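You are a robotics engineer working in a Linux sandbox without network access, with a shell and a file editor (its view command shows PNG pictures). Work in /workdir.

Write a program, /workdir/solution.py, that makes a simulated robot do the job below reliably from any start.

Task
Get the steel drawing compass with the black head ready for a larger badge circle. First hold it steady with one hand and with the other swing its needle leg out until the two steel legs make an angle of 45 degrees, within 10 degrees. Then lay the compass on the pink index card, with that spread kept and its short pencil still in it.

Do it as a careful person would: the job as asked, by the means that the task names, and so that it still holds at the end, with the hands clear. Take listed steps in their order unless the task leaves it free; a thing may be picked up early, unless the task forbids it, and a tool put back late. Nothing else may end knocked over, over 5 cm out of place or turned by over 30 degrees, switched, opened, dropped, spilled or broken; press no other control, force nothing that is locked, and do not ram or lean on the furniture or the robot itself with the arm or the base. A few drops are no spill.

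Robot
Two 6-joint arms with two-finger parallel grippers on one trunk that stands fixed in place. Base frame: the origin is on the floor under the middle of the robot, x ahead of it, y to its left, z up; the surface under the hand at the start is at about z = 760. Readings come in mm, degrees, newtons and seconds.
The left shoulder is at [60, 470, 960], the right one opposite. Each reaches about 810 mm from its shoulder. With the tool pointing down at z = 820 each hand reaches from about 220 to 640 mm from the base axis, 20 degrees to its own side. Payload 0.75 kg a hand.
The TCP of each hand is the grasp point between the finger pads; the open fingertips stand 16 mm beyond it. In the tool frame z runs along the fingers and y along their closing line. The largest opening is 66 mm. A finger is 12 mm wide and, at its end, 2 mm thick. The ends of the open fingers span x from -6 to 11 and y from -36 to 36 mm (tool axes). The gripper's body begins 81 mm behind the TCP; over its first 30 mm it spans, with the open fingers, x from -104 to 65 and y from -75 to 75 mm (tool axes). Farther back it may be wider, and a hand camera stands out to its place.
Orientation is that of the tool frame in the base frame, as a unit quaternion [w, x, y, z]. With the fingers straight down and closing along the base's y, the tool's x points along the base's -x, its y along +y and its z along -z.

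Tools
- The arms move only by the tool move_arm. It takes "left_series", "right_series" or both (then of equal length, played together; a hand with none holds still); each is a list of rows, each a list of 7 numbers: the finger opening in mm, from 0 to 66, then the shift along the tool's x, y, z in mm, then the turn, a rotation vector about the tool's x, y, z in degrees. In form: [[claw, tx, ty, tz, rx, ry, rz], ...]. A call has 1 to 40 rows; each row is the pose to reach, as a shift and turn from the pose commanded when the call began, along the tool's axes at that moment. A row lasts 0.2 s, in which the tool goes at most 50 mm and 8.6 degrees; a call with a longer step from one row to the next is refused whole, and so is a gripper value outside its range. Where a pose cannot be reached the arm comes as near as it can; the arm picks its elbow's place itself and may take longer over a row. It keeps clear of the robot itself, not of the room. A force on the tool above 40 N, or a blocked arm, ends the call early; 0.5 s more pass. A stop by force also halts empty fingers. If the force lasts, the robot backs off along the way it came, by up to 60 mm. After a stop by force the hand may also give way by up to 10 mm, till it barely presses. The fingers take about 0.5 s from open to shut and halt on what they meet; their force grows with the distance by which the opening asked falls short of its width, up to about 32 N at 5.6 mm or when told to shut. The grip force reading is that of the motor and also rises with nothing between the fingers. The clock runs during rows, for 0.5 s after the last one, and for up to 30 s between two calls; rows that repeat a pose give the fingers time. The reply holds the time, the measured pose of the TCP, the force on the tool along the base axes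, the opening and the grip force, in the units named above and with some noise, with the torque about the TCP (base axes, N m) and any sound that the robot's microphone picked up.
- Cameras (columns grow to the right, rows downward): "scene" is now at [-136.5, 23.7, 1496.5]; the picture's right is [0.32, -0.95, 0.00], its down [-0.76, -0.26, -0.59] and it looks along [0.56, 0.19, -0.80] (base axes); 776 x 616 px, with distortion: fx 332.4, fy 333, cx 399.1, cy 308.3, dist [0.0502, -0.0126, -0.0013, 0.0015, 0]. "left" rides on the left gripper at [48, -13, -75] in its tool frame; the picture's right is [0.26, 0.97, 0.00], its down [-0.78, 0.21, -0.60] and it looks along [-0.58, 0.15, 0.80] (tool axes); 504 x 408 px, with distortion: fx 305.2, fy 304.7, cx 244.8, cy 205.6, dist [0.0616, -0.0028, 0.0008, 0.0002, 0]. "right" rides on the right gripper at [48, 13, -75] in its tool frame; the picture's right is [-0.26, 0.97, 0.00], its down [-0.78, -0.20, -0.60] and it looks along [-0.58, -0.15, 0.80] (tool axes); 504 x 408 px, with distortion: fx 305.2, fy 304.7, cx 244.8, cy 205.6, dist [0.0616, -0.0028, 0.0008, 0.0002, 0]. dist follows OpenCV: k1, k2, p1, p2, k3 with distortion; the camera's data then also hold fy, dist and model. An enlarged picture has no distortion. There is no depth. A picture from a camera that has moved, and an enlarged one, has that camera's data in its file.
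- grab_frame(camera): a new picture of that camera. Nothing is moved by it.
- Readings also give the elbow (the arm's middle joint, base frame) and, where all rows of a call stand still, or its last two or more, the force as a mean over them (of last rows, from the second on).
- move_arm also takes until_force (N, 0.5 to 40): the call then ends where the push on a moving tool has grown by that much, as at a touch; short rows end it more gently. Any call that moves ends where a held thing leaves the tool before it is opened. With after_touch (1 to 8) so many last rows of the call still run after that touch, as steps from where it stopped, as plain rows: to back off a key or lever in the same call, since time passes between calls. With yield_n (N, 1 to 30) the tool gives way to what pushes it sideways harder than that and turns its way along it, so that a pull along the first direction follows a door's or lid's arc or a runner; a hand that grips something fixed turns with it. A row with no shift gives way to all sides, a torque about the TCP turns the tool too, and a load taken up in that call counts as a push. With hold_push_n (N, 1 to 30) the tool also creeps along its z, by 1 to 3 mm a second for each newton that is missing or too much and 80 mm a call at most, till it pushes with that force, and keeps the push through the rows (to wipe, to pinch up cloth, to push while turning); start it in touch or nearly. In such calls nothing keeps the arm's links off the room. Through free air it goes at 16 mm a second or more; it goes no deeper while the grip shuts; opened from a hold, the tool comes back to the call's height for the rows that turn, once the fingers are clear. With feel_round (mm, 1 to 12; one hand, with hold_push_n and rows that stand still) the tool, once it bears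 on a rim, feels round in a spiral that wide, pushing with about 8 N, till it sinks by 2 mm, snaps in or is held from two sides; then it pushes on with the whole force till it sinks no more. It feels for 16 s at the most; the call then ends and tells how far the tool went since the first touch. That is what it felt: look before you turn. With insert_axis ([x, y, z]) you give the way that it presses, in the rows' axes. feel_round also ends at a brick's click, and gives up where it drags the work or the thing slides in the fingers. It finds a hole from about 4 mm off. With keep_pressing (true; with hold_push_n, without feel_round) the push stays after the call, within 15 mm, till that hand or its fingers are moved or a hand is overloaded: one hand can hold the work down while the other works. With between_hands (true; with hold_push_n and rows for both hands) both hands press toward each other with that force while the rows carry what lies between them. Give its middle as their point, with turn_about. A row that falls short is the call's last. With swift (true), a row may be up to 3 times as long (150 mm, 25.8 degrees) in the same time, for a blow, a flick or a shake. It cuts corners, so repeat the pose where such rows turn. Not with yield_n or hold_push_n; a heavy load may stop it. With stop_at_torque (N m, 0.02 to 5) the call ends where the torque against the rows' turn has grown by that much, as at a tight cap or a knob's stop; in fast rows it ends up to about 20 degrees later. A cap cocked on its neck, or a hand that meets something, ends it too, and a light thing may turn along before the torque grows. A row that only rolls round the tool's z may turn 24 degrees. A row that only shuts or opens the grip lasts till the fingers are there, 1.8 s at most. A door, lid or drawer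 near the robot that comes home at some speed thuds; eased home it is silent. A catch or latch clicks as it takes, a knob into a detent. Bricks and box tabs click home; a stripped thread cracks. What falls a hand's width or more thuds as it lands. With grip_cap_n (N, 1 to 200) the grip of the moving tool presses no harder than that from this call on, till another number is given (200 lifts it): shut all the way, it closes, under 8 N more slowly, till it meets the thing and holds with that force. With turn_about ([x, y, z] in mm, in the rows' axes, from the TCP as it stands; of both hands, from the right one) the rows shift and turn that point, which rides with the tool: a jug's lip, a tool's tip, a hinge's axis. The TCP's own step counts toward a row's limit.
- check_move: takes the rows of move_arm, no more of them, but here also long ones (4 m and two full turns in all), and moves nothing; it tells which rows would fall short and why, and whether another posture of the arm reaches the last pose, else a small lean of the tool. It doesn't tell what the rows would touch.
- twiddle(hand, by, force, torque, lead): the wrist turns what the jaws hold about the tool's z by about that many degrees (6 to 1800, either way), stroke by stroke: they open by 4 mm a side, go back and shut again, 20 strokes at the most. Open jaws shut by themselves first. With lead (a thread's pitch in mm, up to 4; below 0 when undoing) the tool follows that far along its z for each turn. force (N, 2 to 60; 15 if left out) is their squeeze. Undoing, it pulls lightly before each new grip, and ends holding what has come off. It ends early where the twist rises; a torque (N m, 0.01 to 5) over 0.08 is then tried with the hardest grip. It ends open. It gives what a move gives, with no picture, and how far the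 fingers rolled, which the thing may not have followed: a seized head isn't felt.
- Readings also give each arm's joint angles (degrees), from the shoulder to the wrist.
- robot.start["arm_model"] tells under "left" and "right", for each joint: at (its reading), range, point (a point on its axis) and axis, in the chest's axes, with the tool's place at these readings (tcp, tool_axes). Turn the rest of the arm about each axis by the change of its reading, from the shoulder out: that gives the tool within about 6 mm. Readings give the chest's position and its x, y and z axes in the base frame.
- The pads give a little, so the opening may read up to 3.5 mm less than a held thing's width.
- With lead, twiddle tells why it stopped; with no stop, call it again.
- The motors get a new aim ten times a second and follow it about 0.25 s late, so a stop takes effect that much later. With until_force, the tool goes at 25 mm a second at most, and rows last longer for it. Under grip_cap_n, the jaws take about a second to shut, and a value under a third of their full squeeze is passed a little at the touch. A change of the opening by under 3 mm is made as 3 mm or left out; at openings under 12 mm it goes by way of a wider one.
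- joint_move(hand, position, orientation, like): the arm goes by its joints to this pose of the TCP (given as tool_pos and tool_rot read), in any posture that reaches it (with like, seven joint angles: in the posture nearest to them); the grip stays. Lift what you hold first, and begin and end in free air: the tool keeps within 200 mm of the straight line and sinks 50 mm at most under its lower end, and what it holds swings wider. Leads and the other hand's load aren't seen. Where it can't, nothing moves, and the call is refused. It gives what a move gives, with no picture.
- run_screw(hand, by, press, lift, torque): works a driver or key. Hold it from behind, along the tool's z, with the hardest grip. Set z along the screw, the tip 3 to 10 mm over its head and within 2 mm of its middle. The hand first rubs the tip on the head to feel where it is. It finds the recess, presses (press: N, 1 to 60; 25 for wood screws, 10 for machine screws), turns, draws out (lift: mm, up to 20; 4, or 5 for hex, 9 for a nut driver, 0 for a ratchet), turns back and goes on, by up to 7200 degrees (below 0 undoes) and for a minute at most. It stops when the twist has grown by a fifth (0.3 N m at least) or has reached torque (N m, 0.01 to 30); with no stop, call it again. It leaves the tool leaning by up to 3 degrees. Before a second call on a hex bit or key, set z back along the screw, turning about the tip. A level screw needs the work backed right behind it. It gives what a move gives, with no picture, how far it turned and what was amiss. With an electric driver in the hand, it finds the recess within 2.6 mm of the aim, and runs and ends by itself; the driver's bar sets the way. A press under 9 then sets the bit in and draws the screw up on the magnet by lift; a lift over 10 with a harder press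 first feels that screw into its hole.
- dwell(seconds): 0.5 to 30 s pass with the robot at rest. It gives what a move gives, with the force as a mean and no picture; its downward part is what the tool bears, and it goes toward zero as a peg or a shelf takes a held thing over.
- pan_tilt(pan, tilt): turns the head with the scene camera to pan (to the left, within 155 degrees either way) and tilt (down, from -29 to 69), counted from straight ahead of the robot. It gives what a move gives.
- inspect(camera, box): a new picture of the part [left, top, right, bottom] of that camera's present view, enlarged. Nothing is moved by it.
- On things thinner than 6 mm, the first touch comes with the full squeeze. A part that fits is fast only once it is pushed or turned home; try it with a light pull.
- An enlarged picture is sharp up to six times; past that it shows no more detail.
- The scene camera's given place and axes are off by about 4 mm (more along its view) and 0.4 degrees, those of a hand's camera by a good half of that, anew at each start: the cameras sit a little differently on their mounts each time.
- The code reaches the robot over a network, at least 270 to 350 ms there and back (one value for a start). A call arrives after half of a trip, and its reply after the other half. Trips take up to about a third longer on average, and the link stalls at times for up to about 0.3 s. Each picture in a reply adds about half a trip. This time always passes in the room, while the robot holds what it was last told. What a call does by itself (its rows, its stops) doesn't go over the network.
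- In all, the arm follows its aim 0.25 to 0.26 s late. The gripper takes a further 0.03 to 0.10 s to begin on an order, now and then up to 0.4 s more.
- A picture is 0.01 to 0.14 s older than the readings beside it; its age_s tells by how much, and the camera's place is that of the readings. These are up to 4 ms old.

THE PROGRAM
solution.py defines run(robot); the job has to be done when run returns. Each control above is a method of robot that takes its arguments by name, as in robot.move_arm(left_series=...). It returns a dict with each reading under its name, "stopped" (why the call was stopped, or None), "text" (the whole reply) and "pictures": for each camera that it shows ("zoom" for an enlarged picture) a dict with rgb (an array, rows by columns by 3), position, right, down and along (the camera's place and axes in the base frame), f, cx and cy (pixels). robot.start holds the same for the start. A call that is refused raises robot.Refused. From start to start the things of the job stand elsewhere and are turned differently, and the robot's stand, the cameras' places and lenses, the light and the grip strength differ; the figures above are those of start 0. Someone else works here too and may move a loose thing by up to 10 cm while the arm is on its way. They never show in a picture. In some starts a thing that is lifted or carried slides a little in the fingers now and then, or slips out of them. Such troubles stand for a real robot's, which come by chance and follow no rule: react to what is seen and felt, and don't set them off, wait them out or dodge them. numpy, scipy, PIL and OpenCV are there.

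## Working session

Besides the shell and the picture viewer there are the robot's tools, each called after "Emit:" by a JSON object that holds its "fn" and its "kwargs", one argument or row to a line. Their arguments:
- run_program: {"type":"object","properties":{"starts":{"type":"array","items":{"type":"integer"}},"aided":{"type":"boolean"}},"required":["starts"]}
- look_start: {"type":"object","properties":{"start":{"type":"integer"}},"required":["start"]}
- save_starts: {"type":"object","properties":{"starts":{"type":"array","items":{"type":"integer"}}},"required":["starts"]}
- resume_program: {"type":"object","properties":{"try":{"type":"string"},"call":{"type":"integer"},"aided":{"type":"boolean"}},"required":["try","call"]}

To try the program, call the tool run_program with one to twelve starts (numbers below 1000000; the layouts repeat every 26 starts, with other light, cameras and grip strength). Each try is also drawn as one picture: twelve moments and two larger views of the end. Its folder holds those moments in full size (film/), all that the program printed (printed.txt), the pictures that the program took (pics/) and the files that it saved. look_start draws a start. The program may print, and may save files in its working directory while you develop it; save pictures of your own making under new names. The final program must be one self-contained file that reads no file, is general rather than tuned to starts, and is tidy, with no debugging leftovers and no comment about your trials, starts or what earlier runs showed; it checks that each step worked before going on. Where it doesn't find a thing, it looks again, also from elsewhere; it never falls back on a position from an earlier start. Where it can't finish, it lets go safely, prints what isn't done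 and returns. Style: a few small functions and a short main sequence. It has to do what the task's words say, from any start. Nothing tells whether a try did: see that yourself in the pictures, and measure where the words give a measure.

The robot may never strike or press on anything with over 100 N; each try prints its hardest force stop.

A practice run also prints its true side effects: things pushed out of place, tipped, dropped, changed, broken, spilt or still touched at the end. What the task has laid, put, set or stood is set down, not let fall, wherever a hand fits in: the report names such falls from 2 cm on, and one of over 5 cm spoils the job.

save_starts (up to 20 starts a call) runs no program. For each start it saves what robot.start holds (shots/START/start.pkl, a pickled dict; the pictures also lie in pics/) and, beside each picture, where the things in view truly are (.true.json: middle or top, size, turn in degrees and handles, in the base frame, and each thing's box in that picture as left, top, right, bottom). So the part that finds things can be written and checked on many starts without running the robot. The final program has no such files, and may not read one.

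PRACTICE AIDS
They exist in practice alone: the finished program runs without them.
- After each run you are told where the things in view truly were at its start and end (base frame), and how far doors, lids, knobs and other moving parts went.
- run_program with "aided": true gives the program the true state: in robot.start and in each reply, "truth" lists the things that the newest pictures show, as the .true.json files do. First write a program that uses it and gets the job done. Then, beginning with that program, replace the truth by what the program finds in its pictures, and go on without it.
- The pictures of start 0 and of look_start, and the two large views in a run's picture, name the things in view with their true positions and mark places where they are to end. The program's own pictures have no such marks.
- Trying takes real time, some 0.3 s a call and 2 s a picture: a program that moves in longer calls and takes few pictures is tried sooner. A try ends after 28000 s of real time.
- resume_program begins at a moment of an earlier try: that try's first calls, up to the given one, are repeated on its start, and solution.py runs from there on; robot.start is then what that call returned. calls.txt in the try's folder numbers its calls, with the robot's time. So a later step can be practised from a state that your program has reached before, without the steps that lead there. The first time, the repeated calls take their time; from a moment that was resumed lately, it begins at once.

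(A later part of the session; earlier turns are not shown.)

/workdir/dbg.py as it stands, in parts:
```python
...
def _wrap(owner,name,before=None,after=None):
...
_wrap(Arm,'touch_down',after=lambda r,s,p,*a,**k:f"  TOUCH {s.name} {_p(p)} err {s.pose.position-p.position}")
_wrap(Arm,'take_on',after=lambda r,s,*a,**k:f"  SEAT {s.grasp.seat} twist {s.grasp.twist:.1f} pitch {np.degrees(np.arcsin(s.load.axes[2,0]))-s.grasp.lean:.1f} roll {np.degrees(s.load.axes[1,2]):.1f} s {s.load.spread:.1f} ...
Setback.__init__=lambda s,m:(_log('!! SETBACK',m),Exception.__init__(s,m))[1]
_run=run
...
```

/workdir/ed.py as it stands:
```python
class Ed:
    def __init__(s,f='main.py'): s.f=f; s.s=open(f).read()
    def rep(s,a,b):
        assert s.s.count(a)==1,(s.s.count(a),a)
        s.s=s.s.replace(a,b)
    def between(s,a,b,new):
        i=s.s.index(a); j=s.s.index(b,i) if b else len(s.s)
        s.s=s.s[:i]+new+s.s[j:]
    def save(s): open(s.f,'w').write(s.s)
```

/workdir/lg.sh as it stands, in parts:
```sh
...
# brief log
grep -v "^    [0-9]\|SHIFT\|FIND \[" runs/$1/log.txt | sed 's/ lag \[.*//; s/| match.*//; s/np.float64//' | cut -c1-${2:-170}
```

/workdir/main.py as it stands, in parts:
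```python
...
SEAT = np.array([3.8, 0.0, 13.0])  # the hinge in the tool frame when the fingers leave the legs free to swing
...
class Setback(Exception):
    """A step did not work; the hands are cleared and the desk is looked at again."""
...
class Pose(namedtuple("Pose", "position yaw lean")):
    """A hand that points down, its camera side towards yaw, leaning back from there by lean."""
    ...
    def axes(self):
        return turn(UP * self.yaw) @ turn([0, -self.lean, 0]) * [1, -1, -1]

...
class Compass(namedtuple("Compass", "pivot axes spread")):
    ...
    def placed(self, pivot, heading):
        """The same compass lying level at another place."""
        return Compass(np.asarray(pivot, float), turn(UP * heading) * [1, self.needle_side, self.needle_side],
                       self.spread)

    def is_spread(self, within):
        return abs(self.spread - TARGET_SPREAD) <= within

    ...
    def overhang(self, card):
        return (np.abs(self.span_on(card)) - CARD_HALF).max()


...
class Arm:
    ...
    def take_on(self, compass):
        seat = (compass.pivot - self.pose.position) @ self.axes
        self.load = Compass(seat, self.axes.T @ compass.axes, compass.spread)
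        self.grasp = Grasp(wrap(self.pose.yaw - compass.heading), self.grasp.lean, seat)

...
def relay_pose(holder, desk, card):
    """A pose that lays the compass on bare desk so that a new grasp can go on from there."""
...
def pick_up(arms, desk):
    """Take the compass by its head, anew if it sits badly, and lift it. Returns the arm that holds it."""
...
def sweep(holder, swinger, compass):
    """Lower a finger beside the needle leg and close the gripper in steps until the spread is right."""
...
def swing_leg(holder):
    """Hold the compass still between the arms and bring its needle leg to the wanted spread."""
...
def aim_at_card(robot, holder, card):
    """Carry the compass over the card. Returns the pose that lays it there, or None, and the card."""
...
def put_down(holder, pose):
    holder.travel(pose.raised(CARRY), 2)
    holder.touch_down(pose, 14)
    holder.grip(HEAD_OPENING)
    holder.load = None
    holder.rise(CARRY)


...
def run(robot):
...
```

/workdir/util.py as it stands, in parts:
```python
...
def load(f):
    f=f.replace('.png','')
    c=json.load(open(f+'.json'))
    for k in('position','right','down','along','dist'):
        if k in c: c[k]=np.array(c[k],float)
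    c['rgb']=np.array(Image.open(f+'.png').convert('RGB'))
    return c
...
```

Emit:
{"fn": "run_program", "kwargs": {
  "starts": [6,0,7,15,21],
  "aided": true
}}

```text
start 6: the program ran to its end; ended at 214 s after 138 calls; force stops 0; side effects: none; picture: runs/014_start6/film.png
truly, at the start (base frame, mm): drawing compass middle [534.0, 685.0, 765.0], turned -45.0 degrees; compass needle leg middle [525.0, 705.0, 764.0], turned to 23.6 degrees (shut 6.0, open 90.0); index card middle [679.0, 430.0, 761.0], turned -136.0 degrees; left table drawer middle [351.0, 860.0, 665.0], slid to 0.0 (shut 0.0, open 300.0); compass head middle [495.0, 679.0, 765.0], turned to 11.8 degrees (shut 0.0, open 48.0); drawing sheet middle [474.0, 994.0, 760.0], its own corners [[295.0, 1030.0, 760.0], [500.0, 814.0, 760.0], [652.0, 959.0, 760.0], [448.0, 1174.0, 760.0]], 100% lying open; paper offcut middle [240.0, 1160.0, 760.0], its own corners [[201.0, 1161.0, 760.0], [272.0, 1136.0, 760.0], [280.0, 1158.0, 760.0], [209.0, 1184.0, 760.0]], 100% lying open; short pencil middle [552.0, 685.0, 766.0], turned 30.0 degrees
truly, at the end (base frame, mm): drawing compass middle [680.0, 429.0, 767.0], turned -57.0 degrees; compass needle leg middle [666.0, 462.0, 766.0], turned to 46.0 degrees (shut 6.0, open 90.0); index card middle [679.0, 430.0, 761.0], turned -136.0 degrees; compass head middle [641.0, 431.0, 768.0], turned to 23.0 degrees (shut 0.0, open 48.0); short pencil middle [698.0, 425.0, 768.0], turned 18.0 degrees; compass clamp nut middle [716.0, 422.0, 768.0], turned to 0.0 degrees (shut 0.0, open 180.0)
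truly, parts that move: compass needle leg turns from 6 (shut) to 90 (open) degrees: 23.6 at the start, 23.6 to 46.9 on the way, 46 at the end; left table drawer slides from 0 (shut) to 300 (open) mm: 0 at the start, 0 to 0 on the way, 0 at the end; compass head turns from 0 (shut) to 48 (open) degrees: 11.8 at the start, 11.8 to 23.5 on the way, 23 at the end; compass clamp nut turns from 0 (shut) to 180 (open) degrees: 0 at the start, 0 to 0 on the way, 0 at the end; right table drawer slides from 0 (shut) to 300 (open) mm: 0 at the start, 0 to 0 on the way, 0 at the end
Setback: the right hand can't get there
Done: the compass lies on the card, spread to 45 degrees.

start 0: the program ran to its end; ended at 146 s after 98 calls; force stops 0; side effects: none; picture: runs/014_start0/film.png
truly, at the start (base frame, mm): drawing compass middle [462.0, 7.0, 765.0], turned -90.0 degrees; compass needle leg middle [469.0, 27.0, 764.0], turned to 23.6 degrees (shut 6.0, open 90.0); index card middle [331.0, -35.0, 761.0], turned -107.0 degrees; short pencil middle [474.0, -6.0, 766.0], turned -15.0 degrees; compass head middle [430.0, 30.0, 765.0], turned to 11.8 degrees (shut 0.0, open 48.0); steel ruler middle [661.0, -116.0, 760.0], turned -90.0 degrees; large paper disc middle [575.0, -335.0, 760.0], its own corners [[547.0, -307.0, 760.0], [547.0, -363.0, 760.0], [603.0, -363.0, 760.0], [604.0, -307.0, 760.0]], 100% lying open; left table drawer middle [456.0, 260.0, 665.0], slid to 0.0 (shut 0.0, open 300.0); drawing sheet middle [638.0, 268.0, 760.0], its own corners [[537.0, 419.0, 760.0], [529.0, 122.0, 760.0], [739.0, 117.0, 760.0], [747.0, 414.0, 760.0]], 100% lying open; right table drawer middle [456.0, -360.0, 665.0], slid to 0.0 (shut 0.0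, open 300.0); medium paper disc middle [570.0, -425.0, 760.0], its own corners [[543.0, -412.0, 760.0], [557.0, -453.0, 760.0], [597.0, -438.0, 760.0], [583.0, -398.0, 760.0]], 100% lying open; large paper disc middle [695.0, -350.0, 760.0], its own corners [[662.0, -327.0, 760.0], [672.0, -382.0, 760.0], [727.0, -373.0, 760.0], [718.0, -317.0, 760.0]], 100% lying open; pen cap middle [790.0, -86.0, 765.0], turned 2.0 degrees; glue cap middle [820.0, -180.0, 838.0], turned -90.0 degrees
truly, at the end (base frame, mm): drawing compass middle [350.0, -108.0, 767.0], turned 169.0 degrees; compass needle leg middle [383.0, -120.0, 766.0], turned to 46.3 degrees (shut 6.0, open 90.0); index card middle [367.0, -112.0, 761.0], turned -109.0 degrees; medium paper disc middle [570.0, -425.0, 760.0], its own corners [[543.0, -412.0, 760.0], [557.0, -453.0, 760.0], [597.0, -438.0, 760.0], [583.0, -398.0, 760.0]], 100% lying open; large paper disc middle [575.0, -335.0, 760.0], its own corners [[547.0, -307.0, 760.0], [547.0, -363.0, 760.0], [603.0, -363.0, 760.0], [604.0, -307.0, 760.0]], 100% lying open; small paper disc middle [565.0, -497.0, 760.0], its own corners [[545.0, -495.0, 760.0], [563.0, -517.0, 760.0], [585.0, -499.0, 760.0], [567.0, -477.0, 760.0]], 100% lying open; right table drawer middle [456.0, -360.0, 665.0], slid to 0.0 (shut 0.0, open 300.0); compass clamp nut middle [320.0, -128.0, 768.0], turned to 0.0 degrees (shut 0.0, open 180.0); paper offcut middle [590.0, 550.0, 760.0], its own corners [[563.0, 579.0, 760.0], [595.0, 511.0, 760.0], [617.0, 521.0, 760.0], [585.0, 589.0, 760.0]], 100% lying open; short pencil middle [334.0, -117.0, 768.0], turned -116.0 degrees; left table drawer middle [456.0, 260.0, 665.0], slid to 0.0 (shut 0.0, open 300.0); drawing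 sheet middle [638.0, 268.0, 760.0], its own corners [[537.0, 419.0, 760.0], [529.0, 122.0, 760.0], [739.0, 117.0, 760.0], [747.0, 414.0, 760.0]], 100% lying open; ribbon middle [595.0, -573.0, 761.0], its own corners [[537.0, -560.0, 760.0], [539.0, -581.0, 760.0], [652.0, -584.0, 760.0], [650.0, -563.0, 760.0]], 100% lying open; compass head middle [379.0, -81.0, 768.0], turned to 23.2 degrees (shut 0.0, open 48.0); large paper disc middle [695.0, -350.0, 760.0], its own corners [[662.0, -327.0, 760.0], [672.0, -382.0, 760.0], [727.0, -373.0, 760.0], [718.0, -317.0, 760.0]], 100% lying open; safety pin middle [685.0, -470.0, 761.0], turned -55.0 degrees
truly, parts that move: compass needle leg turns from 6 (shut) to 90 (open) degrees: 23.6 at the start, 23.6 to 46.4 on the way, 46.3 at the end; compass head turns from 0 (shut) to 48 (open) degrees: 11.8 at the start, 11.8 to 23.2 on the way, 23.2 at the end; left table drawer slides from 0 (shut) to 300 (open) mm: 0 at the start, 0 to 0 on the way, 0 at the end; right table drawer slides from 0 (shut) to 300 (open) mm: 0 at the start, 0 to 0 on the way, 0 at the end; compass clamp nut turns from 0 (shut) to 180 (open) degrees: 0 at the start, 0 to 0 on the way, 0 at the end
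Done: the compass lies on the card, spread to 41 degrees.

start 7: the program ran to its end; ended at 213 s after 143 calls; force stops 0; side effects: none; picture: runs/014_start7/film.png
truly, at the start (base frame, mm): drawing compass middle [412.0, 157.0, 765.0], turned -90.0 degrees; compass needle leg middle [419.0, 177.0, 764.0], turned to 23.6 degrees (shut 6.0, open 90.0); index card middle [277.0, -89.0, 761.0], turned 177.0 degrees; short pencil middle [424.0, 144.0, 766.0], turned -15.0 degrees; compass head middle [380.0, 180.0, 765.0], turned to 11.8 degrees (shut 0.0, open 48.0); large paper disc middle [525.0, -185.0, 760.0], its own corners [[497.0, -157.0, 760.0], [497.0, -213.0, 760.0], [553.0, -213.0, 760.0], [554.0, -157.0, 760.0]], 100% lying open; drawing sheet middle [588.0, 418.0, 760.0], its own corners [[487.0, 569.0, 760.0], [479.0, 272.0, 760.0], [689.0, 267.0, 760.0], [697.0, 564.0, 760.0]], 100% lying open; medium paper disc middle [520.0, -275.0, 760.0], its own corners [[493.0, -262.0, 760.0], [507.0, -302.0, 760.0], [547.0, -288.0, 760.0], [533.0, -248.0, 760.0]], 100% lying open; steel ruler middle [611.0, 34.0, 760.0], turned -90.0 degrees; small paper disc middle [515.0, -347.0, 760.0], its own corners [[495.0, -345.0, 760.0], [513.0, -367.0, 760.0], [535.0, -349.0, 760.0], [517.0, -327.0, 760.0]], 100% lying open; long pencil middle [735.0, 400.0, 764.0], turned -86.0 degrees; large paper disc middle [645.0, -200.0, 760.0], its own corners [[612.0, -177.0, 760.0], [622.0, -232.0, 760.0], [677.0, -223.0, 760.0], [668.0, -167.0, 760.0]], 100% lying open
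truly, at the end (base frame, mm): drawing compass middle [277.0, -88.0, 767.0], turned 80.0 degrees; compass needle leg middle [266.0, -123.0, 765.0], turned to 47.2 degrees (shut 6.0, open 90.0); index card middle [277.0, -89.0, 761.0], turned 177.0 degrees; small paper disc middle [515.0, -347.0, 760.0], its own corners [[495.0, -345.0, 760.0], [513.0, -367.0, 760.0], [535.0, -349.0, 760.0], [517.0, -327.0, 760.0]], 100% lying open; ribbon middle [545.0, -423.0, 761.0], its own corners [[487.0, -410.0, 760.0], [489.0, -431.0, 760.0], [602.0, -434.0, 760.0], [600.0, -413.0, 760.0]], 100% lying open; medium paper disc middle [520.0, -275.0, 760.0], its own corners [[493.0, -262.0, 760.0], [507.0, -302.0, 760.0], [547.0, -288.0, 760.0], [533.0, -248.0, 760.0]], 100% lying open; ribbon middle [550.0, -475.0, 761.0], its own corners [[494.0, -459.0, 760.0], [495.0, -480.0, 760.0], [606.0, -491.0, 760.0], [606.0, -469.0, 760.0]], 100% lying open; drawing sheet middle [588.0, 418.0, 760.0], its own corners [[487.0, 569.0, 760.0], [479.0, 272.0, 760.0], [689.0, 267.0, 760.0], [697.0, 564.0, 760.0]], 100% lying open; ribbon middle [556.0, -527.0, 761.0], its own corners [[501.0, -507.0, 760.0], [500.0, -528.0, 761.0], [611.0, -546.0, 760.0], [612.0, -525.0, 760.0]], 100% lying open; large paper disc middle [525.0, -185.0, 760.0], its own corners [[497.0, -157.0, 760.0], [497.0, -213.0, 760.0], [553.0, -213.0, 760.0], [554.0, -157.0, 760.0]], 100% lying open; safety pin middle [635.0, -320.0, 761.0], turned -55.0 degrees; compass head middle [305.0, -117.0, 768.0], turned to 23.6 degrees (shut 0.0, open 48.0); round badge card middle [675.0, -400.0, 761.0], turned -90.0 degrees; round badge card middle [685.0, -485.0, 761.0], turned -90.0 degrees; large paper disc middle [645.0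, -200.0, 760.0], its own corners [[612.0, -177.0, 760.0], [622.0, -232.0, 760.0], [677.0, -223.0, 760.0], [668.0, -167.0, 760.0]], 100% lying open; short pencil middle [268.0, -73.0, 768.0], turned 156.0 degrees
truly, parts that move: compass needle leg turns from 6 (shut) to 90 (open) degrees: 23.6 at the start, 23.6 to 47.2 on the way, 47.2 at the end; compass head turns from 0 (shut) to 48 (open) degrees: 11.8 at the start, 11.8 to 23.6 on the way, 23.6 at the end; compass clamp nut turns from 0 (shut) to 180 (open) degrees: 0 at the start, 0 to 0 on the way, 0 at the end; glue stick knob turns from 0 (shut) to 180 (open) degrees: -0 at the start, -0 to -0 on the way, -0 at the end
Done: the compass lies on the card, spread to 45 degrees.

start 15: the program ran to its end; ended at 116 s after 82 calls; force stops 0; side effects: none; picture: runs/014_start15/film.png
truly, at the start (base frame, mm): drawing compass middle [412.0, 107.0, 765.0], turned -90.0 degrees; compass needle leg middle [419.0, 127.0, 764.0], turned to 23.6 degrees (shut 6.0, open 90.0); index card middle [387.0, -55.0, 761.0], turned -157.0 degrees; compass head middle [380.0, 130.0, 765.0], turned to 11.8 degrees (shut 0.0, open 48.0); compass clamp nut middle [438.0, 81.0, 766.0], turned to 0.0 degrees (shut 0.0, open 180.0); short pencil middle [424.0, 94.0, 766.0], turned -15.0 degrees; drawing sheet middle [588.0, 368.0, 760.0], its own corners [[487.0, 519.0, 760.0], [479.0, 222.0, 760.0], [689.0, 217.0, 760.0], [697.0, 514.0, 760.0]], 100% lying open; large paper disc middle [525.0, -235.0, 760.0], its own corners [[497.0, -207.0, 760.0], [497.0, -263.0, 760.0], [553.0, -263.0, 760.0], [554.0, -206.0, 760.0]], 100% lying open; steel ruler middle [611.0, -16.0, 760.0], turned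 -90.0 degrees; medium paper disc middle [520.0, -325.0, 760.0], its own corners [[493.0, -312.0, 760.0], [507.0, -352.0, 760.0], [547.0, -338.0, 760.0], [533.0, -298.0, 760.0]], 100% lying open; long pencil middle [735.0, 350.0, 764.0], turned -86.0 degrees; large paper disc middle [645.0, -250.0, 760.0], its own corners [[612.0, -227.0, 760.0], [622.0, -282.0, 760.0], [678.0, -273.0, 760.0], [668.0, -217.0, 760.0]], 100% lying open; paper offcut middle [540.0, 650.0, 760.0], its own corners [[513.0, 679.0, 760.0], [545.0, 611.0, 760.0], [567.0, 621.0, 760.0], [535.0, 689.0, 760.0]], 100% lying open; small paper disc middle [515.0, -397.0, 760.0], its own corners [[496.0, -395.0, 760.0], [513.0, -417.0, 760.0], [535.0, -399.0, 760.0], [517.0, -377.0, 760.0]], 100% lying open; glue cap middle [770.0, -80.0, 838.0], turned -90.0 degrees
truly, at the end (base frame, mm): drawing compass middle [392.0, -62.0, 767.0], turned -69.0 degrees; compass needle leg middle [384.0, -27.0, 766.0], turned to 46.3 degrees (shut 6.0, open 90.0); index card middle [387.0, -52.0, 761.0], turned -157.0 degrees; small paper disc middle [515.0, -397.0, 760.0], its own corners [[496.0, -395.0, 760.0], [513.0, -417.0, 760.0], [535.0, -399.0, 760.0], [517.0, -377.0, 760.0]], 100% lying open; medium paper disc middle [520.0, -325.0, 760.0], its own corners [[493.0, -312.0, 760.0], [507.0, -352.0, 760.0], [547.0, -338.0, 760.0], [533.0, -298.0, 760.0]], 100% lying open; ribbon middle [545.0, -473.0, 761.0], its own corners [[488.0, -460.0, 760.0], [489.0, -481.0, 760.0], [602.0, -484.0, 760.0], [600.0, -463.0, 760.0]], 100% lying open; large paper disc middle [525.0, -235.0, 760.0], its own corners [[497.0, -207.0, 760.0], [497.0, -263.0, 760.0], [553.0, -263.0, 760.0], [554.0, -206.0, 760.0]],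 100% lying open; drawing sheet middle [588.0, 368.0, 760.0], its own corners [[487.0, 519.0, 760.0], [479.0, 222.0, 760.0], [689.0, 217.0, 760.0], [697.0, 514.0, 760.0]], 100% lying open; ribbon middle [550.0, -525.0, 761.0], its own corners [[494.0, -509.0, 760.0], [495.0, -530.0, 760.0], [606.0, -541.0, 760.0], [606.0, -519.0, 760.0]], 100% lying open; safety pin middle [635.0, -370.0, 761.0], turned -55.0 degrees; ribbon middle [556.0, -577.0, 761.0], its own corners [[501.0, -557.0, 760.0], [500.0, -578.0, 761.0], [611.0, -595.0, 760.0], [612.0, -575.0, 760.0]], 100% lying open; large paper disc middle [645.0, -250.0, 760.0], its own corners [[612.0, -227.0, 760.0], [622.0, -282.0, 760.0], [678.0, -273.0, 760.0], [668.0, -217.0, 760.0]], 100% lying open; round badge card middle [675.0, -450.0, 761.0], turned -90.0 degrees; compass clamp nut middle [426.0, -76.0, 768.0], turned to 0.0 degrees (shut 0.0, open 180.0); short pencil middle [408.0, -70.0, 768.0], turned 7.0 degrees; paper offcut middle [540.0, 650.0, 760.0], its own corners [[513.0, 679.0, 760.0], [545.0, 611.0, 760.0], [567.0, 621.0, 760.0], [535.0, 689.0, 760.0]], 100% lying open
truly, parts that move: compass needle leg turns from 6 (shut) to 90 (open) degrees: 23.6 at the start, 23.6 to 46.3 on the way, 46.3 at the end; compass head turns from 0 (shut) to 48 (open) degrees: 11.8 at the start, 11.8 to 23.1 on the way, 23.1 at the end; compass clamp nut turns from 0 (shut) to 180 (open) degrees: 0 at the start, 0 to 0 on the way, 0 at the end; glue stick knob turns from 0 (shut) to 180 (open) degrees: -0 at the start, -0 to -0 on the way, -0 at the end
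Done: the compass lies on the card, spread to 44 degrees.

start 21: the program ran to its end; ended at 130 s after 86 calls; force stops 0; side effects: none; picture: runs/014_start21/film.png
truly, at the start (base frame, mm): drawing compass middle [462.0, 7.0, 765.0], turned -90.0 degrees; compass needle leg middle [469.0, 27.0, 764.0], turned to 23.6 degrees (shut 6.0, open 90.0); index card middle [331.0, -25.0, 761.0], turned 17.0 degrees; compass head middle [430.0, 30.0, 765.0], turned to 11.8 degrees (shut 0.0, open 48.0); short pencil middle [474.0, -6.0, 766.0], turned -15.0 degrees; left table drawer middle [456.0, 260.0, 665.0], slid to 0.0 (shut 0.0, open 300.0); steel ruler middle [661.0, -116.0, 760.0], turned -90.0 degrees; drawing sheet middle [638.0, 268.0, 760.0], its own corners [[537.0, 419.0, 760.0], [529.0, 122.0, 760.0], [739.0, 117.0, 760.0], [747.0, 414.0, 760.0]], 100% lying open; large paper disc middle [575.0, -335.0, 760.0], its own corners [[547.0, -307.0, 760.0], [547.0, -363.0, 760.0], [603.0, -363.0, 760.0], [604.0, -307.0, 760.0]], 100% lying open; right table drawer middle [456.0, -360.0, 665.0], slid to 0.0 (shut 0.0, open 300.0); medium paper disc middle [570.0, -425.0, 760.0], its own corners [[543.0, -412.0, 760.0], [557.0, -453.0, 760.0], [597.0, -438.0, 760.0], [583.0, -398.0, 760.0]], 100% lying open; large paper disc middle [695.0, -350.0, 760.0], its own corners [[662.0, -327.0, 760.0], [672.0, -382.0, 760.0], [727.0, -373.0, 760.0], [718.0, -317.0, 760.0]], 100% lying open; glue cap middle [820.0, -180.0, 838.0], turned -90.0 degrees; pen cap middle [790.0, -86.0, 765.0], turned 2.0 degrees
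truly, at the end (base frame, mm): drawing compass middle [315.0, 1.0, 767.0], turned 127.0 degrees; compass needle leg middle [332.0, -31.0, 766.0], turned to 47.2 degrees (shut 6.0, open 90.0); index card middle [327.0, -21.0, 761.0], turned 18.0 degrees; medium paper disc middle [570.0, -425.0, 760.0], its own corners [[543.0, -412.0, 760.0], [557.0, -453.0, 760.0], [597.0, -438.0, 760.0], [583.0, -398.0, 760.0]], 100% lying open; large paper disc middle [575.0, -335.0, 760.0], its own corners [[547.0, -307.0, 760.0], [547.0, -363.0, 760.0], [603.0, -363.0, 760.0], [604.0, -307.0, 760.0]], 100% lying open; small paper disc middle [565.0, -497.0, 760.0], its own corners [[545.0, -495.0, 760.0], [563.0, -517.0, 760.0], [585.0, -499.0, 760.0], [567.0, -477.0, 760.0]], 100% lying open; right table drawer middle [456.0, -360.0, 665.0], slid to 0.0 (shut 0.0, open 300.0); left table drawer middle [456.0, 260.0, 665.0], slid to 0.0 (shut 0.0, open 300.0); paper offcut middle [590.0, 550.0, 760.0], its own corners [[563.0, 579.0, 760.0], [595.0, 511.0, 760.0], [617.0, 521.0, 760.0], [585.0, 589.0, 760.0]], 100% lying open; drawing sheet middle [638.0, 268.0, 760.0], its own corners [[537.0, 419.0, 760.0], [529.0, 122.0, 760.0], [739.0, 117.0, 760.0], [747.0, 414.0, 760.0]], 100% lying open; ribbon middle [595.0, -573.0, 761.0], its own corners [[537.0, -560.0, 760.0], [539.0, -581.0, 760.0], [652.0, -584.0, 760.0], [650.0, -563.0, 760.0]], 100% lying open; large paper disc middle [695.0, -350.0, 760.0], its own corners [[662.0, -327.0, 760.0], [672.0, -382.0, 760.0], [727.0, -373.0, 760.0], [718.0, -317.0, 760.0]], 100% lying open; safety pin middle [685.0, -470.0, 761.0], turned -55.0 degrees; ribbon middle [600.0, -625.0, 761.0], its own corners [[544.0, -609.0, 760.0], [545.0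, -630.0, 760.0], [656.0, -641.0, 760.0], [656.0, -619.0, 760.0]], 100% lying open; ribbon middle [606.0, -677.0, 761.0], its own corners [[551.0, -657.0, 760.0], [550.0, -678.0, 761.0], [661.0, -696.0, 760.0], [662.0, -675.0, 760.0]], 100% lying open; compass head middle [354.0, 2.0, 768.0], turned to 23.6 degrees (shut 0.0, open 48.0)
truly, parts that move: compass needle leg turns from 6 (shut) to 90 (open) degrees: 23.6 at the start, 23.6 to 47.2 on the way, 47.2 at the end; compass head turns from 0 (shut) to 48 (open) degrees: 11.8 at the start, 11.8 to 23.6 on the way, 23.6 at the end; left table drawer slides from 0 (shut) to 300 (open) mm: 0 at the start, 0 to 0 on the way, 0 at the end; right table drawer slides from 0 (shut) to 300 (open) mm: 0 at the start, 0 to 0 on the way, 0 at the end; compass clamp nut turns from 0 (shut) to 180 (open) degrees: 0 at the start, 0 to 0 on the way, 0 at the end
Done: the compass lies on the card, spread to 43 degrees.
```

```bash
cd /workdir && for s in 0 21; do echo "#### $s"; awk '/== aim_at/{f=1} f' runs/014_start$s/log.txt | grep -v "SHIFT\|FIND \[\|clear_h" | sed 's/ lag \[.*//; s/| match.*//; s/np.float64//' | cut -c1-140; done
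```

```text
#### 0
== aim_at_card call 64 t 92.2
      TRUTH [356.0, -93.0, 791.0] [0.08, 0.01, 1.0] 46.4 [[404.0, -106.0, 787.0]]
  CARD 065_scene None
    66 98.7 ml [410.5 167.1 805.5] q [ 47  51  63 -15  92 -28] F [ 16 -17  -8] w 15.0  
    67 101.2 ml [402.9 240.2 806.2] q [34 44 76 -1 88  0] F [ 14 -10  -8] w 15.0  
  go left [400.  240.  805.3] yaw 145.9 lean 30.0 err [2.9 0.2 0.9]
    68 106.2 ml [371.2  -7.7 801.4] q [47 51 64 33 64 87] F [ 19 -18  -7] w 15.0  
    69 107.3 ml [374.1 -10.6 805.1] q [47 51 63 33 63 87] F [ 1 -1 -8] w 15.0  
  go left [373.5  -9.  805.3] yaw -125.6 lean 30.0 err [ 0.6 -1.6 -0.2]
      TRUTH [367.0, -18.0, 794.0] [-0.02, -0.14, 0.99] 46.4 [[359.0, -66.0, 787.0]]
  FIT 071_left piv [367.1 -22.2 795.2] h -122.5 up [-1.8 -4.7] s 43.9 | 0.88 0.00 1.00 0.92 0.00 0.86 0.70 0.67 
  SEAT [ 6.1  0.6 16.8] twist -2.7 pitch 5.0 roll -1.6 s 43.9
      TRUTH [367.0, -18.0, 794.0] [-0.02, -0.14, 0.99] 46.4 [[359.0, -66.0, 787.0]]
  CARD 073_left None
      TRUTH [367.0, -18.0, 794.0] [-0.02, -0.14, 0.99] 46.4 [[359.0, -66.0, 787.0]]
  CARD 074_scene Card(centre=array([ 366., -111.,  760.]), yaw=(71.5))
    75 114.3 ml [381.  -71.5 804. ] q [ 52  57  52  29  57 111] F [-15  20   3] w 15.0  
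    76 115.3 ml [380.3 -71.9 808.1] q [ 52  56  52  29  57 112] F [ 13 -16  -6] w 15.0  
  go left [381.  -72.4 808.4] yaw -107.2 lean 30.0 err [-0.7  0.5 -0.3]
      TRUTH [376.0, -80.0, 794.0] [0.02, -0.15, 0.99] 46.4 [[384.0, -129.0, 786.0]]
  FIT 078_left piv [375.8 -84.9 796.4] h -104.4 up [ 0.9 -6.1] s 44.0 | 1.00 0.00 0.94 0.92 0.00 0.93 0.75 0.56 
  SEAT [ 5.8  0.5 17.3] twist -2.6 pitch 5.6 roll -2.8 s 44.0
      TRUTH [376.0, -80.0, 794.0] [0.02, -0.15, 0.99] 46.3 [[384.0, -129.0, 786.0]]
  CARD 080_left Card(centre=array([ 363. , -110. ,  761.9]), yaw=(68.5))
== put_down call 80 t 118.7
    81 120.7 ml [378.3 -70.6 809.8] q [ 52  57  52  30  59 109] F [-16  19   2] w 15.0  
    82 121.8 ml [380.  -72.2 808.7] q [ 52  58  50  30  60 109] F [-18  21   2] w 15.0  
  go left [379.9 -72.1 808.9] yaw -110.1 lean 30.0 err [ 0.1 -0.1 -0.2]
    83 122.9 ml [380.  -70.  789.4] q [ 52  59  51  30  58 108] F [ 2 -4  5] w 15.0  
    84 124.0 ml [379.3 -68.8 783.9] q [ 52  60  51  30  58 108] F [-14  18   6] w 15.0  
    85 125.1 ml [379.2 -68.8 781.8] q [ 52  60  51  30  57 108] F [-13  16   7] w 15.0  
    86 126.2 ml [380.  -69.8 781.7] q [ 52  60  50  30  57 108] F [-17  19   7] w 15.0  
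    87 127.2 ml [380.2 -70.2 781.7] q [ 52  60  50  31  57 107] F [-6  9  8] w 15.0  
    88 128.3 ml [380.3 -70.2 781.6] q [ 52  60  50  31  57 107] F [-14  19  10] w 15.0  
    89 129.4 ml [381.  -70.9 781.6] q [ 51  60  50  31  57 107] F [-14  18  10] w 15.0  
  TOUCH left [379.9 -72.1 778.9] yaw -110.1 lean 30.0 err [1.1 1.2 2.7]
    90 130.7 ml [380.4 -72.  781.2] q [ 52  60  50  31  57 107] F [-10  13   9] w 29.7  
    91 132.2 ml [382.3 -74.9 818.3] q [ 52  58  48  30  61 109] F [ 0  0 -9] w 29.7  
== survey call 91 t 132.2
    92 133.8 ml [382.8 -75.4 890.3] q [ 52  53  43  28  69 115] F [ 0 -1 -7] w 29.7  
    93 139.3 ml [423.7 307.5 973.6] q [22 12 91  3 81 26] F [16 -8  2] w 65.8  
    94 141.4 ml [382.2 382.3 991.6] q [ 15  -4 108   0  74   1] F [14 -4  3] w 65.8  
    95 142.5 jl [380.1 385.  980.7] q [ 15  -3 109   0  74   0] F [-1  0  4] w 65.8  
      TRUTH [379.0, -81.0, 768.0] [0.03, -0.04, 1.0] 46.3 [[383.0, -131.0, 765.0]]
  CARD 097_scene Card(centre=array([ 372., -115.,  760.]), yaw=(71.5))
      TRUTH [379.0, -81.0, 768.0] [0.03, -0.04, 1.0] 46.3 [[383.0, -131.0, 765.0]]
  FIT 098_zoom piv [383.3 -87.1 765.1] h -110.4 up [-2.3  2.9] s 40.6 | 0.93 1.00 0.97 1.00 0.50 0.43 0.25 1.00 
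END 98 143.9
#### 21
== aim_at_card call 58 t 86.1
      TRUTH [340.0, -110.0, 797.0] [0.03, 0.0, 1.0] 47.2 [[387.0, -126.0, 795.0]]
  CARD 059_scene None
    60 92.5 ml [409.4 175.7 796.5] q [ 46  52  63 -13  92 -24] F [ 16 -17  -9] w 15.3  
    61 94.6 ml [402.9 238.5 798.6] q [34 45 76  0 88  0] F [ 18 -12  -7] w 15.3  
  go left [400.  240.  802.2] yaw 145.9 lean 30.0 err [ 2.9 -1.5 -3.6]
    62 99.1 ml [365.2  13.7 799.5] q [46 56 56 30 77 71] F [ 20 -20  -6] w 15.3  
    63 100.2 ml [366.7   8.2 803.7] q [46 55 55 30 77 70] F [-1  2 -7] w 15.3  
  go left [365.8   9.7 802.2] yaw -146.3 lean 30.0 err [ 0.9 -1.5  1.5]
      TRUTH [355.0, -2.0, 793.0] [-0.08, 0.0, 1.0] 47.1 [[327.0, -43.0, 791.0]]
  FIT 065_left piv [357.7   1.5 792. ] h -145.8 up [-0.9  2.2] s 45.4 | 1.00 0.00 0.97 0.95 0.25 0.57 0.88 0.61 
  SEAT [ 3.8 -0.3 15.8] twist -1.0 pitch -0.4 roll 1.8 s 45.4
      TRUTH [355.0, -2.0, 793.0] [-0.08, 0.0, 1.0] 47.1 [[327.0, -43.0, 791.0]]
  CARD 067_left Card(centre=array([333. , -17. , 756.8]), yaw=(13.0))
== put_down call 67 t 103.5
    68 105.3 ml [371.2  14.9 800. ] q [46 56 54 30 79 69] F [-19  19   2] w 15.3  
    69 106.4 ml [371.2  12.5 803.9] q [46 56 53 30 79 69] F [-4  5 -7] w 15.3  
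    70 107.5 ml [369.2  10.7 804.1] q [46 56 53 30 79 70] F [ 16 -17  -6] w 15.3  
  go left [369.1  11.9 803.6] yaw -148.0 lean 30.0 err [ 0.1 -1.2  0.5]
    71 108.8 ml [369.5  10.3 787.4] q [46 58 53 30 78 69] F [-2  3  3] w 15.3  
    72 109.8 ml [369.9   9.3 786. ] q [46 58 53 30 77 69] F [ 5 -3  4] w 15.3  
    73 110.9 ml [369.7   9.1 785.2] q [46 58 53 30 77 69] F [ 6 -4  4] w 15.3  
    74 112.0 ml [369.6   8.9 784.3] q [46 58 53 30 77 69] F [ 4 -3  6] w 15.3  
    75 113.0 ml [369.1   8.7 783.3] q [46 58 53 30 77 69] F [ 5 -4  5] w 15.3  
    76 114.1 ml [368.6   9.3 780.5] q [46 59 53 30 77 69] F [-1  3  7] w 15.3  
    77 115.1 ml [368.7   9.4 779.2] q [46 59 53 30 76 69] F [ 7 -5  7] w 15.1  
    78 116.2 ml [368.7   9.4 779.1] q [46 59 54 30 76 69] F [10 -8  9] w 15.1  
  TOUCH left [369.1  11.9 773.6] yaw -148.0 lean 30.0 err [-0.4 -2.5  5.5]
    79 117.4 ml [368.2   8.4 779.2] q [46 59 54 31 76 68] F [-8  8  8] w 30.0  
    80 118.9 ml [367.5   8.4 810. ] q [46 56 53 30 80 71] F [-1  1 -8] w 30.2  
== survey call 80 t 118.9
    81 120.4 ml [368.2   7.2 889.4] q [46 51 47 30 89 76] F [-1  2 -8] w 30.2  
    82 125.8 ml [377.2 383.7 987.5] q [ 15  -5 110   0  74   0] F [12 -5  4] w 65.9  
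    83 127.0 jl [377.6 385.1 978.1] q [ 15  -3 110   0  74   0] F [-7  2  0] w 65.9  
      TRUTH [354.0, 2.0, 768.0] [0.0, -0.05, 1.0] 47.2 [[325.0, -39.0, 765.0]]
  CARD 085_scene Card(centre=array([329., -16., 760.]), yaw=(18.5))
      TRUTH [354.0, 2.0, 768.0] [0.0, -0.05, 1.0] 47.2 [[325.0, -39.0, 765.0]]
  FIT 086_zoom piv [353.8   6.8 765.2] h -149.8 up [-3.4  3.7] s 42.9 | 0.98 1.00 1.00 0.90 0.50 0.64 1.00 1.00 
END 86 128.3
```

View /workdir/runs/014_start21/film.png

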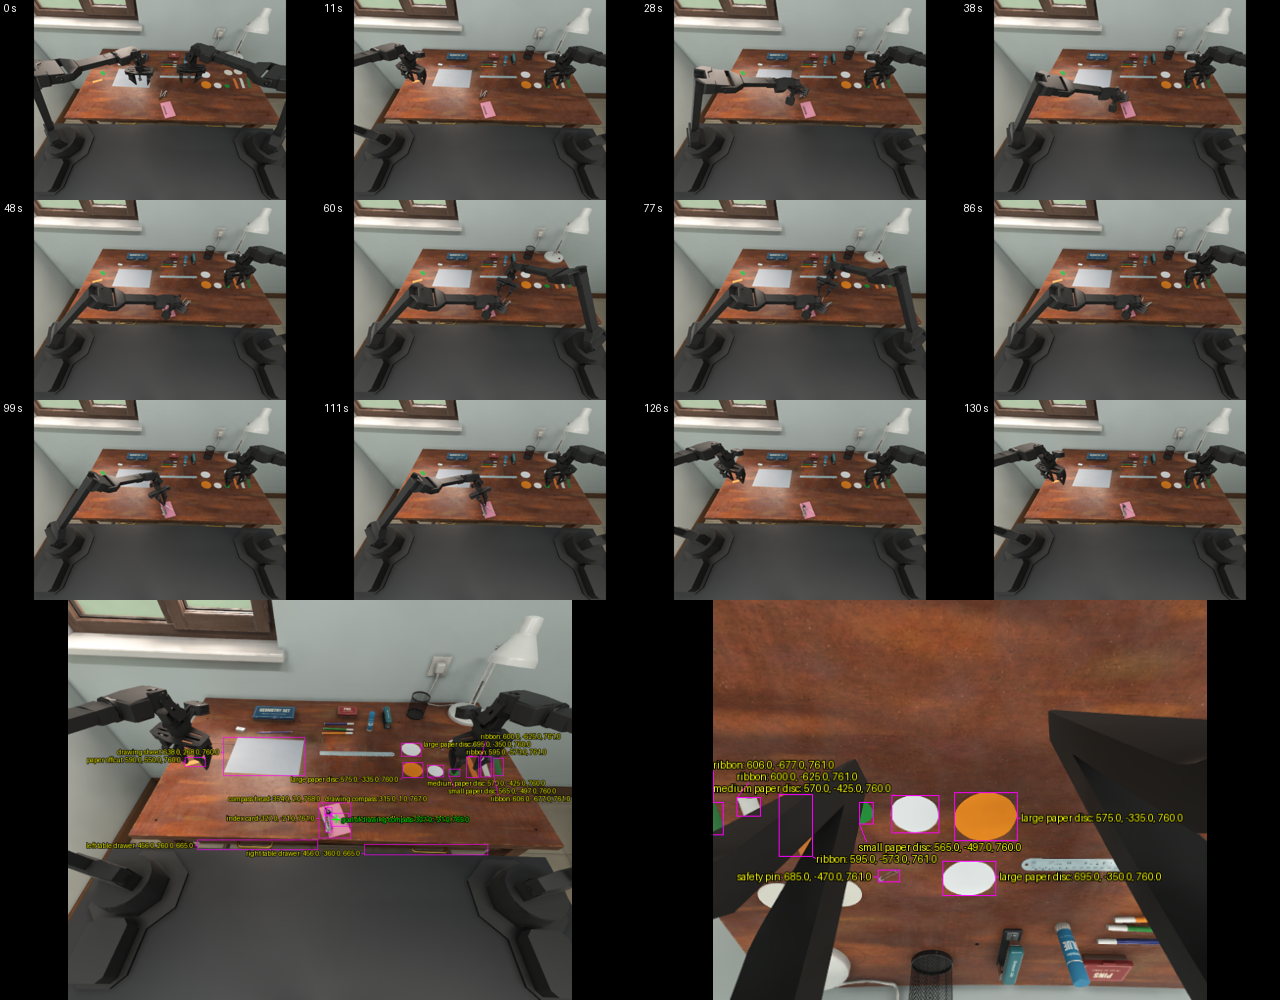

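```bash
cd /workdir && python - <<'E'
from ed import Ed
e=Ed('dbg.py')
e.rep('''f"  SEAT {s.grasp.seat} twist''','''f"  SEAT u {s.grasp.seat@Pose(None,0,s.grasp.lean).axes[0]:.1f} v {-s.grasp.seat@Pose(None,0,s.grasp.lean).axes[2]:.1f} y {s.grasp.seat[1]:.1f} w {s.width} twist''')
e.rep("Setback.__init__=","_wrap(_G,'what_is_left',after=lambda r,d:f'  LEFT {r} overhang {d and d.compass.overhang(d.card):.1f}' if d else '  LEFT none')\nSetback.__init__=")
e.save()
E
cat > seat.py <<'E'
import re,sys,numpy as np
for r in sys.argv[1:]:
    print('####',r); out=''
    for l in open(f'runs/{r}/log.txt'):
        m=re.match(r'  SEAT \[(.*?)\] twist (\S+) pitch (\S+) roll (\S+) s (\S+)',l)
        if m:
            x,y,z=map(float,m[1].split()); out+=f' (u{.866*x+.5*z:.1f} v{-.5*x+.866*z:.1f} t{float(m[2]):.0f} p{float(m[3]):.0f} s{float(m[5]):.0f})'
        m=re.match(r'  SEAT u (\S+) v (\S+) y (\S+) w (\S+) twist (\S+) pitch (\S+) roll (\S+) s (\S+)',l)
        if m: out+=f' (u{m[1]} v{m[2]} t{float(m[5]):.0f} p{float(m[6]):.0f} s{float(m[8]):.0f})'
        m=re.match(r'== (pick_up|swing_leg|sweep|aim_at_card|put_down)',l)
        if m: out+=('\n' if m[1]=='pick_up' else ' ')+m[1].upper()[:5]
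        m=re.match(r'  TOUCH (\w).* err \[(.*)\]',l)
        if m: out+=f' T{m[1]}[{" ".join(m[2].split())}]'
        if l.startswith('!!'): out+=' '+l.strip()[:90]
        if l.startswith('  LEFT'): last=l.strip()
    print(out.strip(),globals().get('last',''))
E
python seat.py 014_start{6,0,7,15,21}; grep -B22 -A12 SETBACK runs/014_start6/log.txt | grep -v "SHIFT" | sed 's/ lag \[.*//; s/| match.*//' | cut -c1-140
```

```text
#### 014_start6
PICK_ Tl[0.9 -0.6 4.6] (u9.4 v14.0 t0 p0 s20) (u10.4 v12.0 t19 p-4 s20) SWING (u14.4 v12.2 t-4 p-2 s20) SWEEP !! SETBACK the right hand can't get there PUT_D Tl[3.8 -1.4 -0.2]
PICK_ Tl[1.5 1.6 5.1] (u7.5 v14.5 t0 p1 s20) (u8.5 v12.4 t3 p-1 s20) SWING (u9.0 v12.1 t1 p-2 s20) SWEEP (u8.9 v12.5 t-0 p-2 s31) (u9.2 v12.3 t-1 p-3 s41) (u9.3 v12.2 t-1 p-2 s43) (u9.6 v12.2 t-2 p-2 s44) (u9.9 v11.6 t-2 p-2 s44) AIM_A (u10.0 v12.0 t-2 p-2 s44) PUT_D Tl[-0.7 1.8 0.8] 
#### 014_start0
PICK_ Tl[-1. 1.6 2.6] (u11.3 v11.8 t0 p-0 s20) (u11.2 v9.1 t-2 p-1 s20) SWING (u11.8 v8.8 t-2 p-0 s21) SWEEP (u11.6 v8.8 t-2 p0 s28) (u11.5 v8.6 t-2 p1 s45) (u11.7 v8.4 t-3 p1 s45) AIM_A (u13.7 v11.5 t-3 p5 s44) (u13.7 v12.1 t-3 p6 s44) PUT_D Tl[1.1 1.2 2.7] 
#### 014_start7
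PICK_ Tl[0.5 1.7 2.7] (u9.6 v12.0 t0 p0 s20) (u12.0 v10.0 t-2 p1 s20) Tl[0.7 -2.8 2.4] (u8.0 v10.1 t0 p1 s20) (u8.8 v10.5 t-3 p1 s20) SWING (u11.5 v10.8 t-2 p3 s20) SWEEP (u11.7 v10.6 t-2 p4 s25) (u11.2 v11.1 t-2 p4 s45) (u11.2 v11.4 t-2 p4 s44) AIM_A PUT_D Tl[-0.1 2.6 0.9]
PICK_ Tr[1. -0.4 1.8] (u10.0 v11.2 t0 p0 s44) (u10.1 v10.5 t0 p0 s45) AIM_A (u11.2 v10.5 t-1 p1 s45) PUT_D Tr[-2.5 -0.2 -0.4] 
#### 014_start15
PICK_ Tl[-1. -1.4 3.2] (u9.9 v12.6 t0 p1 s20) (u10.4 v11.3 t1 p-0 s20) SWING (u10.9 v11.1 t0 p-1 s20) SWEEP (u10.9 v10.8 t-1 p-1 s28) (u10.8 v10.6 t-1 p-1 s44) (u10.7 v10.3 t-1 p-2 s44) AIM_A (u11.0 v11.6 t-1 p-3 s44) PUT_D Tl[0.2 -3.4 3.3] 
#### 014_start21
PICK_ Tl[0.6 -0.4 3.1] (u9.1 v12.4 t0 p-0 s20) (u10.1 v11.1 t2 p-0 s20) SWING (u10.7 v10.9 t1 p-0 s20) SWEEP (u10.8 v10.9 t0 p0 s31) (u10.7 v10.7 t-1 p-0 s45) (u10.8 v10.4 t-1 p0 s45) AIM_A (u11.2 v11.8 t-1 p-0 s45) PUT_D Tl[-0.4 -2.5 5.5] 
    23 42.1 ml [494.3 664.9 777.6] q [ -20   30  114  -52   12 -111] F [-11  -7  17] w 30.0  
  TOUCH left [493.4 665.5 773. ] yaw 39.9 lean 30.0 err [ 0.9 -0.6  4.6]
  SEAT [ 1.1 -1.  16.8] twist 0.0 pitch 0.4 roll 0.1 s 19.8
    24 43.3 ml [493.1 668.4 777.5] q [ -21   30  113  -51   12 -113] F [-14  -5  12] w 17.8  
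      TRUTH [493.0, 684.0, 765.0] [0.0, 0.06, 1.0] 23.6 [[535.0, 713.0, 764.0]]
  FIT 026_left piv [500.6 675.7 765.5] h 21.0 up [-1.6 -1.4] s 20.1 | 1.00 0.00 1.00 1.00 1.00 0.64 0.70 0.83 
  FIND [0.9 0.5 2. ] guess piv [499.6 675.2 763.5] h 40.1 up [0.3 0.3] s 19.8
  SEAT [ 3.  -0.8 15.6] twist 19.0 pitch -3.7 roll 0.1 s 20.1
    27 46.3 ml [494.7 664.9 806.2] q [ -20   26  113  -39   16 -124] F [ 13   5 -11] w 17.8  
  go left [494.3 664.9 807.6] yaw 39.9 lean 30.4 err [ 0.4  0.  -1.4]
== swing_leg call 27 t 46.3
    28 51.9 ml [458.3 104.3 805.3] q [  47   35   96  -28   25 -135] F [-10  13   4] w 17.8  
    29 53.9 ml [339.5 -13.4 806.1] q [  64   37   90  -25   27 -138] F [-7 17  3] w 14.8  
    30 54.9 ml [341.9 -19.5 809. ] q [  64   38   89  -24   28 -138] F [-8 16  4] w 14.6  
  go left [341.6 -18.8 809.1] yaw -41.0 lean 30.0 err [ 0.3 -0.7 -0.1]
      TRUTH [357.0, -19.0, 796.0] [0.06, 0.0, 1.0] 23.7 [[403.0, -39.0, 794.0]]
  FIT 032_left piv [352.9 -28.9 796.8] h -36.5 up [-0.7  1.5] s 19.7 | 1.00 0.00 1.00 1.00 0.00 0.43 0.60 0.28 
  FIND [ 2.5 -3.2 -0.2] guess piv [350.3 -25.7 796.9] h -59.9 up [-1.4  1.2] s 20.1
  SEAT [ 6.4 -0.1 17.8] twist -4.4 pitch -1.8 roll -0.5 s 19.7
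== sweep call 32 t 56.2
    33 59.5 mr [ 399.3 -248.6  971. ] q [ 34  32  65  -1 114   0] F [-16 -11  -4] w 66.0  
  go right [ 400.  -240.   974.4] yaw -145.9 lean 30.0 err [-0.7 -8.6 -3.4]
!! SETBACK the right hand can't get there
== survey call 33 t 59.5
== clear_hands call 33 t 59.5
    34 62.1 mr [ 379.7 -381.3  975.9] q [ 16  -2 109   0  74   0] F [13  4  3] w 66.0  
    35 63.1 jr [ 379.7 -384.1  975.5] q [ 15  -2 109   0  74   0] F [8 4 4] w 66.0  
== put_down call 35 t 63.1
    36 68.5 ml [551.3 528.4 808. ] q [  -2   28  109  -36   18 -127] F [16  0 -8] w 14.6  
    37 70.7 ml [492.7 665.8 807.3] q [ -20   25  114  -40   16 -124] F [15  5 -8] w 14.6  
  go left [494.3 664.9 807.6] yaw 39.9 lean 30.4 err [-1.6  0.9 -0.3]
    38 71.9 ml [495.  663.8 791.6] q [ -20   28  114  -47   14 -116] F [-13  -2   8] w 14.6  
    39 72.9 ml [496.3 662.5 789. ] q [ -20   28  113  -46   14 -118] F [-11  -4   8] w 14.6  
    40 73.8 ml [496.5 662.7 787.5] q [ -20   28  113  -47   14 -117] F [-12  -4   8] w 14.6  
    41 74.8 ml [497.2 662.9 786.9] q [ -20   29  113  -48   13 -116] F [-8 -3  6] w 14.6  
```

```bash
cd /workdir && python - <<'E'
from ed import Ed
e=Ed()
e.rep("for yaw in range(-12, 13, 4)","for yaw in range(-20, 21, 4)")
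e.rep("arm.take_on(compass.placed(compass.pivot, arm.pose.yaw))","arm.take_on(compass)")
e.rep('''    def check_load(self''','''    def overshoot(self):
        """How far the held compass sits ahead of its proper seat."""
        return (self.load.pivot - SEAT) @ self.load.axes[:, 0]

    def check_load(self''')
e.rep('''        ahead = (arm.load.pivot - SEAT) @ arm.load.axes[:, 0]
        if abs(ahead) < allowed:
''','''        if abs(arm.overshoot()) < allowed:
''')
e.rep("pose.position + ahead * compass.axes","pose.position + arm.overshoot() * compass.axes")
e.rep('''            break
        sweep(holder, holder.other, compass)''','''            break
        if abs(holder.overshoot()) > 4:
            raise Setback("the compass has slid in the fingers")
        sweep(holder, holder.other, compass)''')
e.between('''    holder = pick_up(arms, desk)
    if not holder''','def run(robot)','''    holder, pose, card = pick_up(arms, desk), None, desk.card
    held_square = abs(holder.grasp.twist) < 8
    if held_square and not holder.load.is_spread(6):
        swing_leg(holder)
    if held_square and holder.load.is_spread(6):
        pose, card = aim_at_card(robot, holder, card)
    put_down(holder, pose or relay_pose(holder, desk, card))


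''')
e.save()
E
cat main.py dbg.py > solution.py; python t3.py 6 4
```

```text
6 card [679. 430.] 44 c [495. 679.] 28 | l 14,30 sl30 meet (342, -93, -40) card (633, 423, 28) oh -2 sl 58 0.9
4 card [ 419. -183.] 59 c [380.  30.] -18 | r 7,30 sl24 meet (370, 46, 20)(via) card (390, -207, 55) oh 1 sl 23 1.0
```

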